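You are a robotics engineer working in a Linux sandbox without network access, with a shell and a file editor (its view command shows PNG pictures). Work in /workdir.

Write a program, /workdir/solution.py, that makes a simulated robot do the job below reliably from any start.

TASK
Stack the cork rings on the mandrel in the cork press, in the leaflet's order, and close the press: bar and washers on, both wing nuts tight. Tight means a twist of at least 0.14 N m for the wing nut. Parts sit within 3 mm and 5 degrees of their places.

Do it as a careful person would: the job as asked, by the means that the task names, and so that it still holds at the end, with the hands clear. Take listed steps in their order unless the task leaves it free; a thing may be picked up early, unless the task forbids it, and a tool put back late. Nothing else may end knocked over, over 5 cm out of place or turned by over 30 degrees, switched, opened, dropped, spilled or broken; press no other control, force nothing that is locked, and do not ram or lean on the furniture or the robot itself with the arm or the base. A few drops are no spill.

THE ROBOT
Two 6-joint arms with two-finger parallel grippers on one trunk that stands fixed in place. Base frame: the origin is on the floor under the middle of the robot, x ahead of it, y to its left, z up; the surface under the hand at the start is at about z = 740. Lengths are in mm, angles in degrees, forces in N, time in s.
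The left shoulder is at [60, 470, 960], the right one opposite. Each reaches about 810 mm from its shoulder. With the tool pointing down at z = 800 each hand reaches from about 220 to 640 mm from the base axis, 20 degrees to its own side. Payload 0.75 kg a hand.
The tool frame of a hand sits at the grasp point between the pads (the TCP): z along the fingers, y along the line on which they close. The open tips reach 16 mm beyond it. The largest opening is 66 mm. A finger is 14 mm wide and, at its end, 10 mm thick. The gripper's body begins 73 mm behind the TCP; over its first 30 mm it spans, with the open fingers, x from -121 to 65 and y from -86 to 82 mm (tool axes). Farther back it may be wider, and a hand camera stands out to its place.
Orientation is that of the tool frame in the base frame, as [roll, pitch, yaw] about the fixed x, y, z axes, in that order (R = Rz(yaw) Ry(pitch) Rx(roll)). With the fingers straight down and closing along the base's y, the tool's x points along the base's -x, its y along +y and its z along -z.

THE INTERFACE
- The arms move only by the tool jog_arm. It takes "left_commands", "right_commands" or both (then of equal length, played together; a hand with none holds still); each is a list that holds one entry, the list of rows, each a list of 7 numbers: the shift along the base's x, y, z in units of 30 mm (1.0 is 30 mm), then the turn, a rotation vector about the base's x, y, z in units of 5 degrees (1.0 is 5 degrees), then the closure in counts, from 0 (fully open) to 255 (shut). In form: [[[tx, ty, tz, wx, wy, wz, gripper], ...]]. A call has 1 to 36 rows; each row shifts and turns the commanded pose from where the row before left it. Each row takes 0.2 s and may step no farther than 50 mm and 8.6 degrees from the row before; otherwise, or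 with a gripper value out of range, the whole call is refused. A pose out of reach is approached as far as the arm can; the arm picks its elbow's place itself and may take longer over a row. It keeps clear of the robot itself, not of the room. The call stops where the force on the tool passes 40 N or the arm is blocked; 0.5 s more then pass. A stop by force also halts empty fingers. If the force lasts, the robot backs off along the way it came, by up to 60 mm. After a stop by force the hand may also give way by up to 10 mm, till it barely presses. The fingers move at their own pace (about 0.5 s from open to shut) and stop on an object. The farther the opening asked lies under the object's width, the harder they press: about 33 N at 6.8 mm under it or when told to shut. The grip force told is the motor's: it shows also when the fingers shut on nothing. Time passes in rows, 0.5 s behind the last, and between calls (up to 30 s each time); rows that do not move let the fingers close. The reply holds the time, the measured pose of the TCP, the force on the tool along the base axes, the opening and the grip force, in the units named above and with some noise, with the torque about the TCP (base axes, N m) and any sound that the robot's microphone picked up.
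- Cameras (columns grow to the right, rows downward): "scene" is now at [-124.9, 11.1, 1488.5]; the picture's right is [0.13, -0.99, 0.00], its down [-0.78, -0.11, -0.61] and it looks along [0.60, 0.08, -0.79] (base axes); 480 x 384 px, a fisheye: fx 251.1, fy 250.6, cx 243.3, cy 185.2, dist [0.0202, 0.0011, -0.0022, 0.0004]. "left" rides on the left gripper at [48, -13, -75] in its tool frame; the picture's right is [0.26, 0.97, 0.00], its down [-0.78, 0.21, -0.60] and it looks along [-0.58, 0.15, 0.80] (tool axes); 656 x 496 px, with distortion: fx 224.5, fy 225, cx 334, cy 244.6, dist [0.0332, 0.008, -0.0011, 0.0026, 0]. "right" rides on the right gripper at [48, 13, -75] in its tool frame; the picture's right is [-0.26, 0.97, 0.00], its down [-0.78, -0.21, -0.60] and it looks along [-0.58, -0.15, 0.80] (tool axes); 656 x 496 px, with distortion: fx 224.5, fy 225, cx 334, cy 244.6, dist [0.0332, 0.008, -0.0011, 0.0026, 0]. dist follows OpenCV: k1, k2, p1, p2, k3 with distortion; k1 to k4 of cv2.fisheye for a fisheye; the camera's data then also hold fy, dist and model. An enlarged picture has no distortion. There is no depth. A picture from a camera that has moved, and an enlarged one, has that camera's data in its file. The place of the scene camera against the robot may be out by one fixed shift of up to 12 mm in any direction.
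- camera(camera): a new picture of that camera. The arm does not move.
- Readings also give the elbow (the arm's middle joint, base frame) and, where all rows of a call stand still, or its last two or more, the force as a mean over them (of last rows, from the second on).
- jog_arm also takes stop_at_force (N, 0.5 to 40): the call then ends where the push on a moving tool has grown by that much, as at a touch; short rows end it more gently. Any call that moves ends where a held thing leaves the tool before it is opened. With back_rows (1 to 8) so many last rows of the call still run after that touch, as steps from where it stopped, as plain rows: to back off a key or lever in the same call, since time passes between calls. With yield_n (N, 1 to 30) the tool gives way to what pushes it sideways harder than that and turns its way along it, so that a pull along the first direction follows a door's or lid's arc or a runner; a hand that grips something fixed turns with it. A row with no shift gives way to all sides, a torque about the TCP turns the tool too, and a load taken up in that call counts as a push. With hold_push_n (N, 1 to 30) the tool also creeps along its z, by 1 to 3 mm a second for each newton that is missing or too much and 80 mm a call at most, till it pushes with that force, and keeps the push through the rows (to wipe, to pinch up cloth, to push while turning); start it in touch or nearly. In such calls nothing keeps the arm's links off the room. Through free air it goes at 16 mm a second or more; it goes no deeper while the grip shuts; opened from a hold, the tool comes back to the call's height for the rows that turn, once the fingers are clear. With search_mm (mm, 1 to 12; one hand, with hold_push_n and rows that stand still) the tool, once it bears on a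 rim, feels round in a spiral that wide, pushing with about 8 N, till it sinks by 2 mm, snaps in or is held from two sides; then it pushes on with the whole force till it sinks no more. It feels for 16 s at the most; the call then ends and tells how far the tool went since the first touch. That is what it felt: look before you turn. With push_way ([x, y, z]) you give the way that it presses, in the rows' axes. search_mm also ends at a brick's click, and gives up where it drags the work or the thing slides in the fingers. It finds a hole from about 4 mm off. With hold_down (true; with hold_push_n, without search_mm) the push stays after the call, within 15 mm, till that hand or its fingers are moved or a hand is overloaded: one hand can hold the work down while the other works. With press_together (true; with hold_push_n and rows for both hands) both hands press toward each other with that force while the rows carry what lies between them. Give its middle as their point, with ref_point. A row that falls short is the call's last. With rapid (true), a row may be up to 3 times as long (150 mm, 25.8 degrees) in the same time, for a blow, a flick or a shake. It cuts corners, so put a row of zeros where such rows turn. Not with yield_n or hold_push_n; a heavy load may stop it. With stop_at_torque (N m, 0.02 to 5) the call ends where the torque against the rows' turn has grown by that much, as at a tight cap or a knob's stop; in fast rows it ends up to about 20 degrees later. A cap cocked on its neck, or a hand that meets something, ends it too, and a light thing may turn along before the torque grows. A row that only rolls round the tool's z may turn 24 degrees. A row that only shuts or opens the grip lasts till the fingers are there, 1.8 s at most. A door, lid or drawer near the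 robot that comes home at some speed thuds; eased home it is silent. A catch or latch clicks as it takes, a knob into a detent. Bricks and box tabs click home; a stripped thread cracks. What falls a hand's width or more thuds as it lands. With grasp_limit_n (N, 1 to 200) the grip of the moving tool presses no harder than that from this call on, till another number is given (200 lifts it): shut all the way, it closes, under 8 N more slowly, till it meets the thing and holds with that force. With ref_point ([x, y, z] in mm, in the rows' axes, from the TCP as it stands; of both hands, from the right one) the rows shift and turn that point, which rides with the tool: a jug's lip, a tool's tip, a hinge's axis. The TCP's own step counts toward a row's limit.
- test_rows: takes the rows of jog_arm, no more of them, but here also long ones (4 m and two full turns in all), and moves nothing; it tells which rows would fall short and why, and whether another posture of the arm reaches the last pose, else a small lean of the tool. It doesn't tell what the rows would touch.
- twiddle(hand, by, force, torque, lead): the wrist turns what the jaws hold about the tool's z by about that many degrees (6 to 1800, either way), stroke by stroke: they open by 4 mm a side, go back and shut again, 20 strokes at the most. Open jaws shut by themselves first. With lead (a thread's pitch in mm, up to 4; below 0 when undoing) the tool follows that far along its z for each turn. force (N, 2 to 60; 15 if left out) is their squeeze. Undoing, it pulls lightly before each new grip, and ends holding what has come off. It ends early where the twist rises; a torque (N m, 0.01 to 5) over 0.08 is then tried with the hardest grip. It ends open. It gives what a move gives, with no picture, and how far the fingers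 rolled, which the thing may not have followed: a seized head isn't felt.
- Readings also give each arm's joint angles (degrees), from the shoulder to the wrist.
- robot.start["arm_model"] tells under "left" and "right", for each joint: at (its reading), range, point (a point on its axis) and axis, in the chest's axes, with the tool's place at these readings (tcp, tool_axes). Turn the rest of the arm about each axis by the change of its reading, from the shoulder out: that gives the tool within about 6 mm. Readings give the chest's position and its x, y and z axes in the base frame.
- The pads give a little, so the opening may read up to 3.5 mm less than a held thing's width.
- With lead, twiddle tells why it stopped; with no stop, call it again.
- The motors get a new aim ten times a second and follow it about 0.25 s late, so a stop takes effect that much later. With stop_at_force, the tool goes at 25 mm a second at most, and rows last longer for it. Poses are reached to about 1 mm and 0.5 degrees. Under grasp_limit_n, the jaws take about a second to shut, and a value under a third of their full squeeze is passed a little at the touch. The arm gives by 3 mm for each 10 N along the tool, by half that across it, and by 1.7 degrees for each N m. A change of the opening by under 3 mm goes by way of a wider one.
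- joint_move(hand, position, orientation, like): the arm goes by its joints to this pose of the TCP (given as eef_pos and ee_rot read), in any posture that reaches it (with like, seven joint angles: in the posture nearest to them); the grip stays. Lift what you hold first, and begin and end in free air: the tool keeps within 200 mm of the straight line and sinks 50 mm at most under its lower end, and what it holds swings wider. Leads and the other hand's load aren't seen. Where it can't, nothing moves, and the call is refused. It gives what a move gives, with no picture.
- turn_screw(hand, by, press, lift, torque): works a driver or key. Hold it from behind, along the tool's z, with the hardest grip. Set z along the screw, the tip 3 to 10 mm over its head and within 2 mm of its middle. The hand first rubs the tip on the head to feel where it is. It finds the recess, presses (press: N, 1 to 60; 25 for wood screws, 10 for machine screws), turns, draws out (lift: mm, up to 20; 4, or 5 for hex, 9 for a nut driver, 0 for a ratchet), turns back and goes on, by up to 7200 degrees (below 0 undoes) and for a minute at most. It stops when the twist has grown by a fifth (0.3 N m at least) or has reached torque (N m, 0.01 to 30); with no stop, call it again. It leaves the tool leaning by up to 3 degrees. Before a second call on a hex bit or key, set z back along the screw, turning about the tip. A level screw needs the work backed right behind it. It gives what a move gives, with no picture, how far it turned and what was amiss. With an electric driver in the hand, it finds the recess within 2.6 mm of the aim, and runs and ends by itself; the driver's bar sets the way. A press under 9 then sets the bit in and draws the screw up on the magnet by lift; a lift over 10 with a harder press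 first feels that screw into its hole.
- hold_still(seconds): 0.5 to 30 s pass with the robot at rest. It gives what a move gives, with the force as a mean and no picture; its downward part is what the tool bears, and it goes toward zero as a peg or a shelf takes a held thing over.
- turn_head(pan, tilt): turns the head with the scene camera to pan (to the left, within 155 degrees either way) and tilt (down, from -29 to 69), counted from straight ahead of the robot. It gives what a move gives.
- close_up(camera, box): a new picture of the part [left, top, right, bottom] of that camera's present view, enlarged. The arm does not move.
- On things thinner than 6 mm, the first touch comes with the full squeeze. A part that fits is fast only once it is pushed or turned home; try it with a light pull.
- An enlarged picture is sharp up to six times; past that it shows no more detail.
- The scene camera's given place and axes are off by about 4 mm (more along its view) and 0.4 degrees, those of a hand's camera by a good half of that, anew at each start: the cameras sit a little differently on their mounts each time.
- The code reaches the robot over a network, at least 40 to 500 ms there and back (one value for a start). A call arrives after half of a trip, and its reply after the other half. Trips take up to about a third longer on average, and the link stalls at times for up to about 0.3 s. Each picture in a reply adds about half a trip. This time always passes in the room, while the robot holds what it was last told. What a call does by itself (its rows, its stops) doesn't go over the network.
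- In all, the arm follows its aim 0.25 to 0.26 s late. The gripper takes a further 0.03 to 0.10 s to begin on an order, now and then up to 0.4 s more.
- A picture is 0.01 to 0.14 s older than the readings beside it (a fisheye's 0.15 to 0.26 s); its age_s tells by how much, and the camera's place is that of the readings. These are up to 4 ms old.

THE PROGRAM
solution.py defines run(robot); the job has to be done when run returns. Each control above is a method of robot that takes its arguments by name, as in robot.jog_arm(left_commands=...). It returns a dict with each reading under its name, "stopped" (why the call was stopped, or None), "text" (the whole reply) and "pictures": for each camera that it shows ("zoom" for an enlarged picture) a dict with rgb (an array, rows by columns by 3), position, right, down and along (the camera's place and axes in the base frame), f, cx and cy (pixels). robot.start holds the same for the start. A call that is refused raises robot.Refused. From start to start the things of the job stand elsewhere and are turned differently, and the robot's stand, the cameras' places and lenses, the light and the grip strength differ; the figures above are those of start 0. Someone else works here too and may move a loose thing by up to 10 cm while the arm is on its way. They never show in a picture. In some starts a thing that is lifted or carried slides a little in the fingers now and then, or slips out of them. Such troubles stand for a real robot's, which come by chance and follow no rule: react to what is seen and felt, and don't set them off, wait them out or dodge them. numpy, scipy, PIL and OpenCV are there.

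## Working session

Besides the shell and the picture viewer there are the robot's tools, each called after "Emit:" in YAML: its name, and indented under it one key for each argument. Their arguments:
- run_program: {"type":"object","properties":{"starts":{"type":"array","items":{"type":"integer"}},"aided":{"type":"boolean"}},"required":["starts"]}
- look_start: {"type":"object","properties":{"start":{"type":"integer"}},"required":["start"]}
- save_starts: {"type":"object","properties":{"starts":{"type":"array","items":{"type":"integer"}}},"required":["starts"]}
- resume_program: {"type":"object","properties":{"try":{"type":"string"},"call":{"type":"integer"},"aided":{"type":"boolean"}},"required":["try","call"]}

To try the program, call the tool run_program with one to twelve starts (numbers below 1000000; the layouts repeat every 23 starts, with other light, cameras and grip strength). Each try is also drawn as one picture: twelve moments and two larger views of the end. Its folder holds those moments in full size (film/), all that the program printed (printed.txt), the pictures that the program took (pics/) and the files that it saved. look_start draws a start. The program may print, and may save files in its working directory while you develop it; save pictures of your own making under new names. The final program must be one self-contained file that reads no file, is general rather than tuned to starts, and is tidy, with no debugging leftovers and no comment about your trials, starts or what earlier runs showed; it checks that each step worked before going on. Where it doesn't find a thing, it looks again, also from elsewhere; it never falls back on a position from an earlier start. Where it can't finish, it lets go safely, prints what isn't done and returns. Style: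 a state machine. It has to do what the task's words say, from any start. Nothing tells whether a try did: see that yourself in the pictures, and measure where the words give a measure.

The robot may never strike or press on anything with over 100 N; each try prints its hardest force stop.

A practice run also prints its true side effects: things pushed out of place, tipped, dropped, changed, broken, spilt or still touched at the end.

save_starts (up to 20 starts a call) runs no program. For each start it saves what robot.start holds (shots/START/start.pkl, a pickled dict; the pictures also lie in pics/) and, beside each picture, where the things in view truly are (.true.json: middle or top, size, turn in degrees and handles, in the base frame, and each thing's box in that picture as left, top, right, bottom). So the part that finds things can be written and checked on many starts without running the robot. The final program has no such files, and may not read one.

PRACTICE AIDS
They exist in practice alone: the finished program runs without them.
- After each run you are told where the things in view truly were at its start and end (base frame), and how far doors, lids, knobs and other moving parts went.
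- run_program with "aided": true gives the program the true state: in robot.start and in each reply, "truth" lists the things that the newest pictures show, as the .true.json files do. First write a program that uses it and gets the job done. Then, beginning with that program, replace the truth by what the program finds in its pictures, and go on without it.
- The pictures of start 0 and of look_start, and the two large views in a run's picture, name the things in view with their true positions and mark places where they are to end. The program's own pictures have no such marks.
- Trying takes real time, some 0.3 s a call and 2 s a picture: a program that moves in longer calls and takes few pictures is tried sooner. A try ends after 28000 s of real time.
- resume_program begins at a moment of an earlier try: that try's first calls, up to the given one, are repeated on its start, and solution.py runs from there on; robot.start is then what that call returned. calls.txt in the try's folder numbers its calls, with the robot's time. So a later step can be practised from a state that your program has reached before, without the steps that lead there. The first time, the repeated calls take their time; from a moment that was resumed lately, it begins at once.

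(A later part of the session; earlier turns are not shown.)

```bash
cd /workdir; wc -l src/*.py; ls runs | tail -12
```

```text
   135 src/a_geometry.py
   181 src/b_shapes.py
   205 src/c_view.py
   351 src/d_survey.py
   185 src/e_kinematics.py
   316 src/f_arm.py
   419 src/g_plan.py
   155 src/h_hand.py
   437 src/i_job.py
  2384 total
020_start1
021_start1
022_start1
023_start1
024_start1
025_start1
026_start1
027_start1
028_start1
028_start10
028_start2
028_start3
```

```bash
cd /workdir; cat src/a_*.py src/b_*.py src/c_*.py
```

```text
import math
from collections import Counter
from dataclasses import dataclass, replace
from enum import Enum, auto
from functools import cache, cached_property
from itertools import product
from operator import itemgetter

import cv2
import numpy as np
from scipy.spatial import ConvexHull, KDTree
from scipy.spatial.transform import Rotation

# ---------------------------------------------------------------------------------------------
# Geometry. Lengths are in mm, angles in degrees; a pose is a 4 x 4 matrix.
# ---------------------------------------------------------------------------------------------

UP = np.array([0.0, 0.0, 1.0])


def unit(v):
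    return v / (np.linalg.norm(v, axis=-1, keepdims=True) + 1e-12)


def rot(vector):
    """The rotation matrix of a rotation vector."""
    return cv2.Rodrigues(np.radians(np.asarray(vector, float)))[0]


def rotvec(matrix):
    return Rotation.from_matrix(matrix).as_rotvec(degrees=True)


def rot_y(angle):
    c, s = math.cos(math.radians(angle)), math.sin(math.radians(angle))
    return np.array([[c, 0, s], [0, 1, 0], [-s, 0, c]])


def rot_z(angle):
    c, s = math.cos(math.radians(angle)), math.sin(math.radians(angle))
    return np.array([[c, -s, 0], [s, c, 0], [0, 0, 1]])


def swing(a, b):
    """The smallest rotation that turns direction a into direction b."""
    return rot(unit(np.cross(a, b) + [1e-9, 0, 0]) * angle_between(a, b))


def angle_between(a, b):
    return math.degrees(math.acos(max(-1, min(1, np.dot(a, b) / math.sqrt(np.dot(a, a) * np.dot(b, b))))))


def heading(v):
    return math.degrees(math.atan2(v[1], v[0]))


def wrap(angle, period=360):
    return (angle + period / 2) % period - period / 2


def frame(origin=(0, 0, 0), axes=None):
    pose = np.eye(4)
    pose[:3, 3] = origin
    if axes is not None:
        pose[:3, :3] = axes
    return pose


def inverse(pose):
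    return frame(-pose[:3, 3] @ pose[:3, :3], pose[:3, :3].T)


def apply(pose, points):
    return np.asarray(points, float) @ pose[:3, :3].T + pose[:3, 3]


def shifted(pose, shift):
    return frame(pose[:3, 3] + shift, pose[:3, :3])


def nudged(pose, x):
    """The pose shifted by x[:3] and turned about its own origin by x[3:6]."""
    return frame(pose[:3, 3] + x[:3], rot(x[3:6]) @ pose[:3, :3])


def difference(pose, base):
    """The nudge that takes base to pose."""
    return np.r_[pose[:3, 3] - base[:3, 3], rotvec(pose[:3, :3] @ base[:3, :3].T)]


def span(a, b):
    """The level distance between two points."""
    return float(np.hypot(a[0] - b[0], a[1] - b[1]))


def jacobian(function, x, steps):
    base = function(x)
    columns = [(function(x + step * e) - base) / step for e, step in zip(np.eye(len(x)), steps)]
    return base, np.stack(columns, -1)


class Solid:
    """A convex body, held as its corners and its outward face planes."""

    def __init__(self, corners, planes=None):
        self.corners = np.asarray(corners, float)
        if planes is None:
            planes = np.unique(ConvexHull(self.corners).equations.round(6), axis=0)
        self.planes = planes
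        self.low, self.high = self.corners.min(0), self.corners.max(0)
        self.middle = (self.low + self.high) / 2
        self.radius = np.linalg.norm(self.corners - self.middle, axis=1).max()

    def at(self, pose):
        normals = self.planes[:, :3] @ pose[:3, :3].T
        return Solid(apply(pose, self.corners), np.c_[normals, self.planes[:, 3] - normals @ pose[:3, 3]])

    def gap(self, other):
        """A lower bound of the distance to another solid; below zero where they overlap."""
        return max((b.corners @ a.planes[:, :3].T + a.planes[:, 3]).min(0).max()
                   for a, b in ((self, other), (other, self)))

    def holds(self, point):
        return (self.planes[:, :3] @ point + self.planes[:, 3]).max() < 0

    def hides(self, eye, points, skin=0.25):
        """Which points lie behind or inside this solid, seen from the eye."""
        height = self.planes[:, :3] @ eye + self.planes[:, 3] + skin
        rate = (points - eye) @ self.planes[:, :3].T + 1e-12
        crossing = -height / rate
        enter = np.where(rate < 0, crossing, 0).max(1)
        leave = np.where(rate > 0, crossing, 1).min(1)
        return np.maximum(enter, 0) < np.minimum(leave, 1)


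# ---------------------------------------------------------------------------------------------
# The shapes of the things: solids to keep clear of, and edges to find in pictures.
# ---------------------------------------------------------------------------------------------

def segment(a, b, step):
    """Edge samples (point, tangent) along a straight line."""
    a, b = np.asarray(a, float), np.asarray(b, float)
    count = max(1, round(np.linalg.norm(b - a) / step))
    share = (np.arange(count) + 0.5) / count
    return np.stack([a + share[:, None] * (b - a), np.tile(unit(b - a), (count, 1))], 1)


def circle(radius, centre, count):
    """Edge samples (point, tangent) round a level circle."""
    angles = 2 * np.pi * np.arange(count) / count
    c, s = np.cos(angles), np.sin(angles)
    return np.stack([radius * np.c_[c, s, 0 * c] + centre, np.c_[-s, c, 0 * c]], 1)


class Shape:
    """Boxes, upright cylinders and holes in a thing's own frame."""

    def __init__(self, step):
        self.step, self.solids, self.rods, self.bevels = step, [], [], []
        self.lines = np.zeros((0, 2, 3))

    def draw(self, *samples):
        self.lines = np.concatenate([self.lines, *samples])
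        return self

    def prism(self, lower, upper, drawn=True):
        self.solids.append(Solid(np.r_[lower, upper]))
        for i in range(len(lower) if drawn else 0):
            self.draw(*(segment(a, b, self.step) for a, b in
                        ((lower[i - 1], lower[i]), (upper[i - 1], upper[i]), (lower[i], upper[i]))))
        return self

    def box(self, xs, ys, zs, drawn=True):
        outline = [(xs[0], ys[0]), (xs[1], ys[0]), (xs[1], ys[1]), (xs[0], ys[1])]
        return self.prism(*(np.array([(x, y, z) for x, y in outline], float) for z in zs), drawn)

    def round(self, radius, centre):
        return circle(radius, centre, max(24, round(6.3 * radius / min(self.step, 2))))

    def rim(self, radius, z, x=0, y=0):
        return self.draw(self.round(radius, [x, y, z]))

    def cylinder(self, radius, zs, x=0, y=0, bevels=(0, 0)):
        """An upright cylinder, its ends bevelled by so much; an end whose bevel is None isn't drawn."""
        foot, ends = np.array([x, y, 0.0]), []
        for z, bevel, side in zip(zs, bevels, (-1, 1)):
            ends.append(z - side * (bevel or 0))
            if bevel == 0:
                self.rim(radius, z, x, y)
            elif bevel:
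                self.bevels.append((self.round(radius, foot + ends[-1] * UP), bevel, side))
        self.solids.append(Solid(np.concatenate([circle(radius, foot + z * UP, 16)[:, 0] for z in ends])))
        self.rods.append((foot, radius, ends))
        return self

    def edges(self, eye):
        """All edge samples, with the cylinders' flanks and bevels as an eye in the shape's frame sees them."""
        edges = [self.lines]
        for foot, radius, zs in self.rods:
            distance = span(eye, foot)
            if distance > 1.2 * radius and zs[1] - zs[0] > 2 * self.step:
                for side in (-1, 1):
                    turn = heading(eye - foot) + side * np.degrees(np.arccos(radius / distance))
                    point = foot + rot_z(turn)[:, 0] * radius
                    edges.append(segment(point + zs[0] * UP, point + zs[1] * UP, self.step))
        for outer, bevel, side in self.bevels:
            outward, toward = outer[:, 1, [1, 0, 2]] * [1, -1, 0], eye - outer[:, 0]
            flank, end = (outward * toward).sum(1), side * toward[:, 2]
            inner = np.stack([outer[:, 0] + bevel * (side * UP - outward), outer[:, 1]], 1)
            edges += [outer[((flank > 0) != (flank + end > 0)) | (flank > 0) & (end > 0)],
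                      inner[(flank + end > 0) != (end > 0)]]
        return np.concatenate(edges)


TABLE = 740.0
BLOCK_TOP, STUD_TOP, STUD_Y = 30.0, 186.0, 58.0   # in the press's frame, which lies on the table
ROD, HOLE_DEPTH = 3.16, 26.0                      # the mandrel's radius, and how deep it stands in the press
STAND = np.array([66.8, -70.5, 8.0])              # the mandrel's foot in the parts board's frame
HEIGHT = {"burl": 12.7, "plain": 12.7, "red": 6.35, "green": 6.35,
          "washer": 2.0, "nut": 9.0, "bar": 14.0, "mandrel": 176.0}
RINGS = ("burl", "plain", "red", "green")
FIXTURES = ("press", "ring board", "parts board", "leaflet")


def disc_shape(radius, height, bore, bevel):
    shape = Shape(1.5).cylinder(radius, (-height / 2, height / 2), bevels=(bevel, bevel))
    return shape.rim(bore, height / 2).rim(bore, -height / 2)


def nut_shape():
    shape = disc_shape(7.4, HEIGHT["nut"], 4.92, 0.49)
    wing = [(7.0, -2.65), (14.77, 1.9), (18.49, 9.44), (16.46, 14.28), (12.35, 14.28), (7.0, 4.66)]
    crest = [(12.42, -1.06), (16.4, -1.06), (16.4, 1.06), (12.42, 1.06)]
    for side in (-1, 1):
        faces = [np.array([(side * r, y, z) for r, z in wing]) for y in (-1.7, 1.7)]
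        top = np.array([(side * r, y, 14.5) for r, y in crest])
        shape.prism(*faces, drawn=False).draw(*(segment(top[k - 1], top[k], 0.9) for k in range(4)))
        shape.draw(*(segment(face[k], face[k + 1], 1.3) for face in faces for k in (0, 1, 2, 4)))
    return shape


def bar_shape():
    shape = Shape(3).box((-15, 15), (-78, 78), (-6.8, 6.8))
    for y in (-STUD_Y, 0, STUD_Y):
        shape.rim(4.65, 6.8, 0, y).rim(4.65, -6.8, 0, y)
    return shape


def press_shape():
    shape = Shape(4).box((-38, 38), (-105, 105), (0.5, 4)).box((-30, 30), (-80, 80), (4, BLOCK_TOP))
    for side in (-1, 1):
        shape.cylinder(3.9, (BLOCK_TOP, STUD_TOP), 0, side * STUD_Y, (0, 0.9))
        shape.rim(3.45, 4.7, 24, side * 93).rim(3.45, 4.7, -24, side * 93)
    return shape.rim(3.8, BLOCK_TOP)


def ring_board_shape():
    shape = Shape(4).box((-97.5, 97.5), (-120, 120), (0, 8))
    for x in (-66, 0, 66):
        for y in (-90, -30, 30, 90):
            shape.cylinder(8.6, (8, 13.3), x, y).box((x - 2, x + 2), (y - 2, y + 2), (13, 17), drawn=False)
    return shape


def parts_board_shape():
    shape = Shape(4).box((-97.5, 97.5), (-105, 105), (0, 8)).cylinder(12.9, (8, 35), *STAND[:2])
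    for y in (55, -15.2):
        shape.box((0.8, 46.8), (y - 3.9, y + 3.9), (8, 15.2))
    for y in (75, 30):
        shape.cylinder(6.6, (8, 15.1), -54.7, y).box((-57, -52.5), (y - 2, y + 2), (15, 19), drawn=False)
    return shape


def leaflet_shape():
    side = [(0, 0), (0, 8), (160, 255), (200, 255), (200, 0)]
    return Shape(10).prism(*(np.array([(x, y, z) for x, z in side], float) for y in (-215, 215)), drawn=False)


SHAPES = {**{kind: disc_shape(15.55, HEIGHT[kind], 4.35, 0.5) for kind in RINGS},
          "washer": disc_shape(11.7, HEIGHT["washer"], 4.6, 0.22), "nut": nut_shape(), "bar": bar_shape(),
          "mandrel": Shape(2.5).cylinder(ROD, (-88, 88), bevels=(1.2, 1.2)),
          "stand": Shape(2).cylinder(ROD, (-61, 88), bevels=(None, 1.2)).cylinder(13.05, (-88, -61)),
          "hole": Shape(0.5).rim(3.8, 0),
          "rod top": Shape(1.5).cylinder(ROD, (-25, 0), bevels=(None, 1.2)),
          "stud top": Shape(1.0).cylinder(3.9, (-8, 0), bevels=(None, 0.9)),
          "press": press_shape(), "ring board": ring_board_shape(),
          "parts board": parts_board_shape(), "leaflet": leaflet_shape()}


@dataclass(frozen=True, eq=False)
class Thing:
    kind: str
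    pose: np.ndarray
    score: float = 1.0

    @property
    def shape(self):
        return SHAPES[self.kind]

    @property
    def place(self):
        return self.pose[:3, 3]

    @property
    def tilt(self):
        return angle_between(self.pose[:3, 2], UP)

    @cached_property
    def solids(self):
        return [solid.at(self.pose) for solid in self.shape.solids]


def solids_of(things, but=None):
    return [solid for thing in things if thing is not but for solid in thing.solids]


# ---------------------------------------------------------------------------------------------
# Pictures, and fitting shapes to their edges.
# ---------------------------------------------------------------------------------------------

class View:
    """A picture with its camera's pose (x right, y down, z along) and lens."""

    def __init__(self, rgb, pose, focal, centre, distortion=None, fisheye=False):
        self.rgb, self.pose = rgb, pose
        self.focal, self.centre = np.asarray(focal, float), np.asarray(centre, float)
        self.distortion, self.fisheye = distortion, fisheye
        self.blinds = []

    @classmethod
    def of(cls, picture):
        u, _, v = np.linalg.svd(np.array([picture["right"], picture["down"], picture["along"]]).T)
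        return cls(np.ascontiguousarray(picture["rgb"], np.uint8), frame(picture["position"], u @ v),
                   (picture["f"], picture.get("fy", picture["f"])), (picture["cx"], picture["cy"]),
                   picture.get("dist"), picture.get("model") == "fisheye")

    @property
    def eye(self):
        return self.pose[:3, 3]

    def pixel(self, local):
        """The pixels of points given in the camera's frame."""
        xy = np.clip(local[..., :2] / np.maximum(local[..., 2:], 1e-3), -30, 30)
        if self.distortion is not None:
            k, r2 = self.distortion, (xy * xy).sum(-1, keepdims=True)
            if self.fisheye:
                r = np.sqrt(r2) + 1e-9
                t = np.arctan(r)
                xy = xy / r * t * np.polyval([k[3], k[2], k[1], k[0], 1], t * t)
            else:
                r2, a, b = np.minimum(r2, 4), xy[..., :1], xy[..., 1:]
                xy = xy * (1 + k[0] * r2 + k[1] * r2 ** 2) + (r2 < 4) * np.concatenate(
                    [2 * k[2] * a * b + k[3] * (r2 + 2 * a * a), k[2] * (r2 + 2 * b * b) + 2 * k[3] * a * b], -1)
        return xy * self.focal + self.centre

    def project(self, points):
        return self.pixel((np.asarray(points, float) - self.eye) @ self.pose[:3, :3])

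    def ray(self, pixels):
        pixels = np.asarray(pixels, float)
        local = np.concatenate([(pixels - self.centre) / self.focal, np.ones_like(pixels[..., :1])], -1)
        for _ in range(0 if self.distortion is None else 25):
            local[..., :2] += 0.7 * (pixels - self.pixel(local)) / self.focal
        return unit(local) @ self.pose[:3, :3].T

    def hit(self, pixels, z):
        """Where the rays of these pixels meet the level z."""
        ray = self.ray(pixels)
        return self.eye + ray * (z - self.eye[2]) / ray[..., 2:]

    def scale(self, point):
        """Pixels to a millimetre at that point."""
        return self.focal[0] / max((point - self.eye) @ self.pose[:3, 2], 10)

    def margin(self, pixels):
        rows, columns = self.rgb.shape[:2]
        return np.minimum(pixels, np.array([columns - 1, rows - 1]) - pixels).min(-1)

    def shows(self, point, radius, solids):
        """Whether the picture holds the table round that point, with nothing standing in front of it."""
        around = point + circle(radius, 0 * UP, 8)[:, 0]
        return (self.margin(self.project(around)).min() > 0 and np.linalg.norm(point - self.eye) < 380
                and not any(solid.hides(self.eye, around).any() for solid in self.blinds)
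                and not any(solid.hides(self.eye, point[None])[0] and not solid.holds(point) for solid in solids))

    @staticmethod
    def sample(image, pixels):
        grid = np.atleast_2d(pixels).astype(np.float32).reshape(-1, np.atleast_2d(pixels).shape[-2], 2)
        values = cv2.remap(image, grid, None, cv2.INTER_LINEAR, borderMode=cv2.BORDER_REPLICATE)
        return values.reshape(np.shape(pixels)[:-1] + image.shape[2:])

    @cached_property
    def tone(self):
        tone = cv2.LUT(self.rgb, np.log(np.arange(256, dtype=np.float32) + 25))
        return cv2.GaussianBlur(tone, (0, 0), 0.7, dst=tone)

    @cached_property
    def grain(self):
        """The edges' strength and direction, as a vector at twice their normal's angle."""
        grain = np.zeros((*self.rgb.shape[:2], 2), np.float32)
        for top in range(0, len(grain), 128):
            start = max(top - 1, 0)
            gx, gy = (cv2.Sobel(self.tone[start:top + 129], cv2.CV_32F, k, 1 - k, scale=1 / 8)[top - start:][:128]
                      for k in (1, 0))
            xx, xy, yy = (np.einsum("ijk,ijk->ij", a, b) / 3 for a, b in ((gx, gx), (gx, gy), (gy, gy)))
            grain[top:top + 128] = np.dstack([xx - yy, 2 * xy]) / (xx + yy + 0.02 * np.sqrt(xx + yy) + 1e-9)[..., None]
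        return grain

    def outline(self, shape, pose, solids=(), border=2):
        """The shape's edge samples in sight: own points, pixels and normals in the picture."""
        eye = apply(inverse(pose), self.eye)
        edges = shape.edges(eye)
        points = apply(pose, edges[:, 0])
        pixels = self.project(points)
        keep = np.flatnonzero(self.margin(pixels) > border)
        for solid in shape.solids:
            keep = keep[~solid.hides(eye, edges[keep, 0])]
        if len(keep):
            middle = points[keep].mean(0)
            toward, reach = unit(middle - self.eye), np.linalg.norm(points[keep] - middle, axis=1).max()
            for solid in (*solids, *self.blinds):
                if np.linalg.norm(np.cross(solid.middle - self.eye, toward)) < solid.radius + reach:
                    keep = keep[~solid.hides(self.eye, points[keep])]
        tangents = unit(self.project(apply(pose, edges[keep, 0] + 0.1 * edges[keep, 1])) - pixels[keep])
        return edges[keep, 0], pixels[keep], tangents[:, ::-1] * [-1, 1]

    def nearest_edges(self, pixels, normals, width):
        """For each sample, the offset of the best edge along its normal, and that edge's worth."""
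        offsets = np.arange(-np.ceil(width) - 1, np.ceil(width) + 1.01, 0.5)
        line = pixels[:, None] + offsets[None, :, None] * normals[:, None]
        along = (normals[:, ::-1] * [1, -1])[:, None]
        profile = sum(self.sample(self.tone, line + k * along) for k in (-1.5, 0, 1.5)) / 3
        slope = np.sqrt(((profile[:, 2:] - profile[:, :-2]) ** 2).mean(2))
        left, here, right = slope[:, :-2], slope[:, 1:-1], slope[:, 2:]
        offsets = offsets[2:-2]
        merit = (here >= right) * (here > left) * here / (here + 0.03) * np.exp(-0.7 * (offsets / width) ** 2)
        best = np.arange(len(pixels)), merit.argmax(1)
        bend = np.minimum(left[best] - 2 * here[best] + right[best], -1e-9)
        shift = np.clip(0.25 * (left[best] - right[best]) / bend, -0.3, 0.3)
        return offsets[best[1]] + shift, (merit[best] > 0) * here[best] ** 2 / (here[best] ** 2 + 0.012 ** 2)

    def votes(self, pixels, normals, reach):
        """How well an outline matches the picture's edges at each shift of up to reach pixels."""
        size = 2 * reach + 1
        low = np.round(pixels.min(0)).astype(int) - reach
        high = np.round(pixels.max(0)).astype(int) + reach + 1
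        patch = cv2.warpAffine(self.grain, np.float32([[1, 0, -low[0]], [0, 1, -low[1]]]),
                               tuple(map(int, high - low)), flags=cv2.INTER_NEAREST)
        even, odd = cv2.split(patch)
        total = np.zeros((size, size), np.float32)
        for (u, v), (a, b) in zip(np.round(pixels).astype(int) - low - reach, normals):
            window = np.s_[v:v + size, u:u + size]
            total += cv2.max(cv2.addWeighted(even[window], a * a - b * b, odd[window], 2 * a * b, 0), 0)
        return total / len(pixels)


def slide(view, shape, pose, reach, solids=()):
    """Search across the line of sight, by up to reach mm, for the best match: (score, pose)."""
    centre = pose[:3, 3]
    reach = int(min(reach * view.scale(centre), 250)) + 1
    _, pixels, normals = view.outline(shape, pose, solids, border=-reach / 2)
    if len(pixels) < 12:
        return 0.0, pose
    stride = len(pixels) // 150 + 1
    votes = view.votes(pixels[::stride], normals[::stride], reach)
    _, score, _, peak = cv2.minMaxLoc(cv2.GaussianBlur(votes, (0, 0), 0.8))
    ray = view.ray(view.project(centre) + peak - reach)
    return score, frame(view.eye + ray * np.linalg.norm(centre - view.eye), pose[:3, :3])


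def distinctness(pixels, normals, spacing):
    """For each edge sample, one over the number of samples that fall on the same bit of edge."""
    a, b = KDTree(pixels).query_pairs(max(0.4 * spacing, 1.5), output_type="ndarray").T
    same = np.abs(((pixels[a] - pixels[b]) * normals[a]).sum(1)) < 2
    return 1 / (1 + np.bincount(np.r_[a[same], b[same]], minlength=len(pixels)))


@dataclass
class Fit:
    x: np.ndarray            # the parameters found
    score: float             # the share of the edge samples that lie on an edge
    count: int               # the number of samples in sight
    evidence: float          # grows with the length of distinct edges explained
    information: np.ndarray  # the inverse covariance that the picture alone gives


def snap(items, place, sigma, widths=(5, 3, 2, 1.5), solids=()):
    """Fit parameters x, of prior spread sigma, so that each (view, shape) at place(x) meets its edges."""
    sigma = np.maximum(np.asarray(sigma, float), 1e-4)
    x = np.zeros(len(sigma))
    for width in widths:
        seen = [view.outline(shape, pose, solids) for (view, shape), pose in zip(items, place(x))]
        live = [k for k, (points, _, _) in enumerate(seen) if len(points)]
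        if sum(len(seen[k][0]) for k in live) < 10:
            return Fit(x, 0.0, 0, 0.0, np.zeros((len(x), len(x))))
        offset, worth = map(np.concatenate, zip(*(items[k][0].nearest_edges(*seen[k][1:], width) for k in live)))

        def travel(y):
            poses = place(y)
            return np.concatenate([((items[k][0].project(apply(poses[k], seen[k][0])) - seen[k][1])
                                    * seen[k][2]).sum(1) for k in live])

        slope = jacobian(travel, x, np.full(len(x), 0.01))[1]
        start, miss = x, offset
        for strictness in (0.7, 0.5, 0.4, 0.3, 0.3):
            weight = worth / (1 + (miss / (width * strictness)) ** 2) ** 2 / 0.5 ** 2
            information = slope.T @ (slope * weight[:, None])
            x = x + np.linalg.solve(information + np.diag(sigma ** -2), slope.T @ (weight * miss) - x / sigma ** 2)
            miss = offset - slope @ (x - start)
    met = worth * np.exp(-(miss / 0.8) ** 2)
    share = np.concatenate([distinctness(*seen[k][1:], items[k][1].step * items[k][0].scale(place(x)[k][:3, 3]))
                            for k in live])
    return Fit(x, met @ share / share.sum(), len(miss), (met - 0.25) @ share, information)


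def fit_pose(views, shape, pose, sigma, widths=(5, 3, 2, 1.5), solids=()):
    """Refine one thing's pose in these views: (fit, pose)."""
    fit = snap([(view, shape) for view in views], lambda x: [nudged(pose, x)] * len(views), sigma, widths, solids)
    return fit, nudged(pose, fit.x)
```

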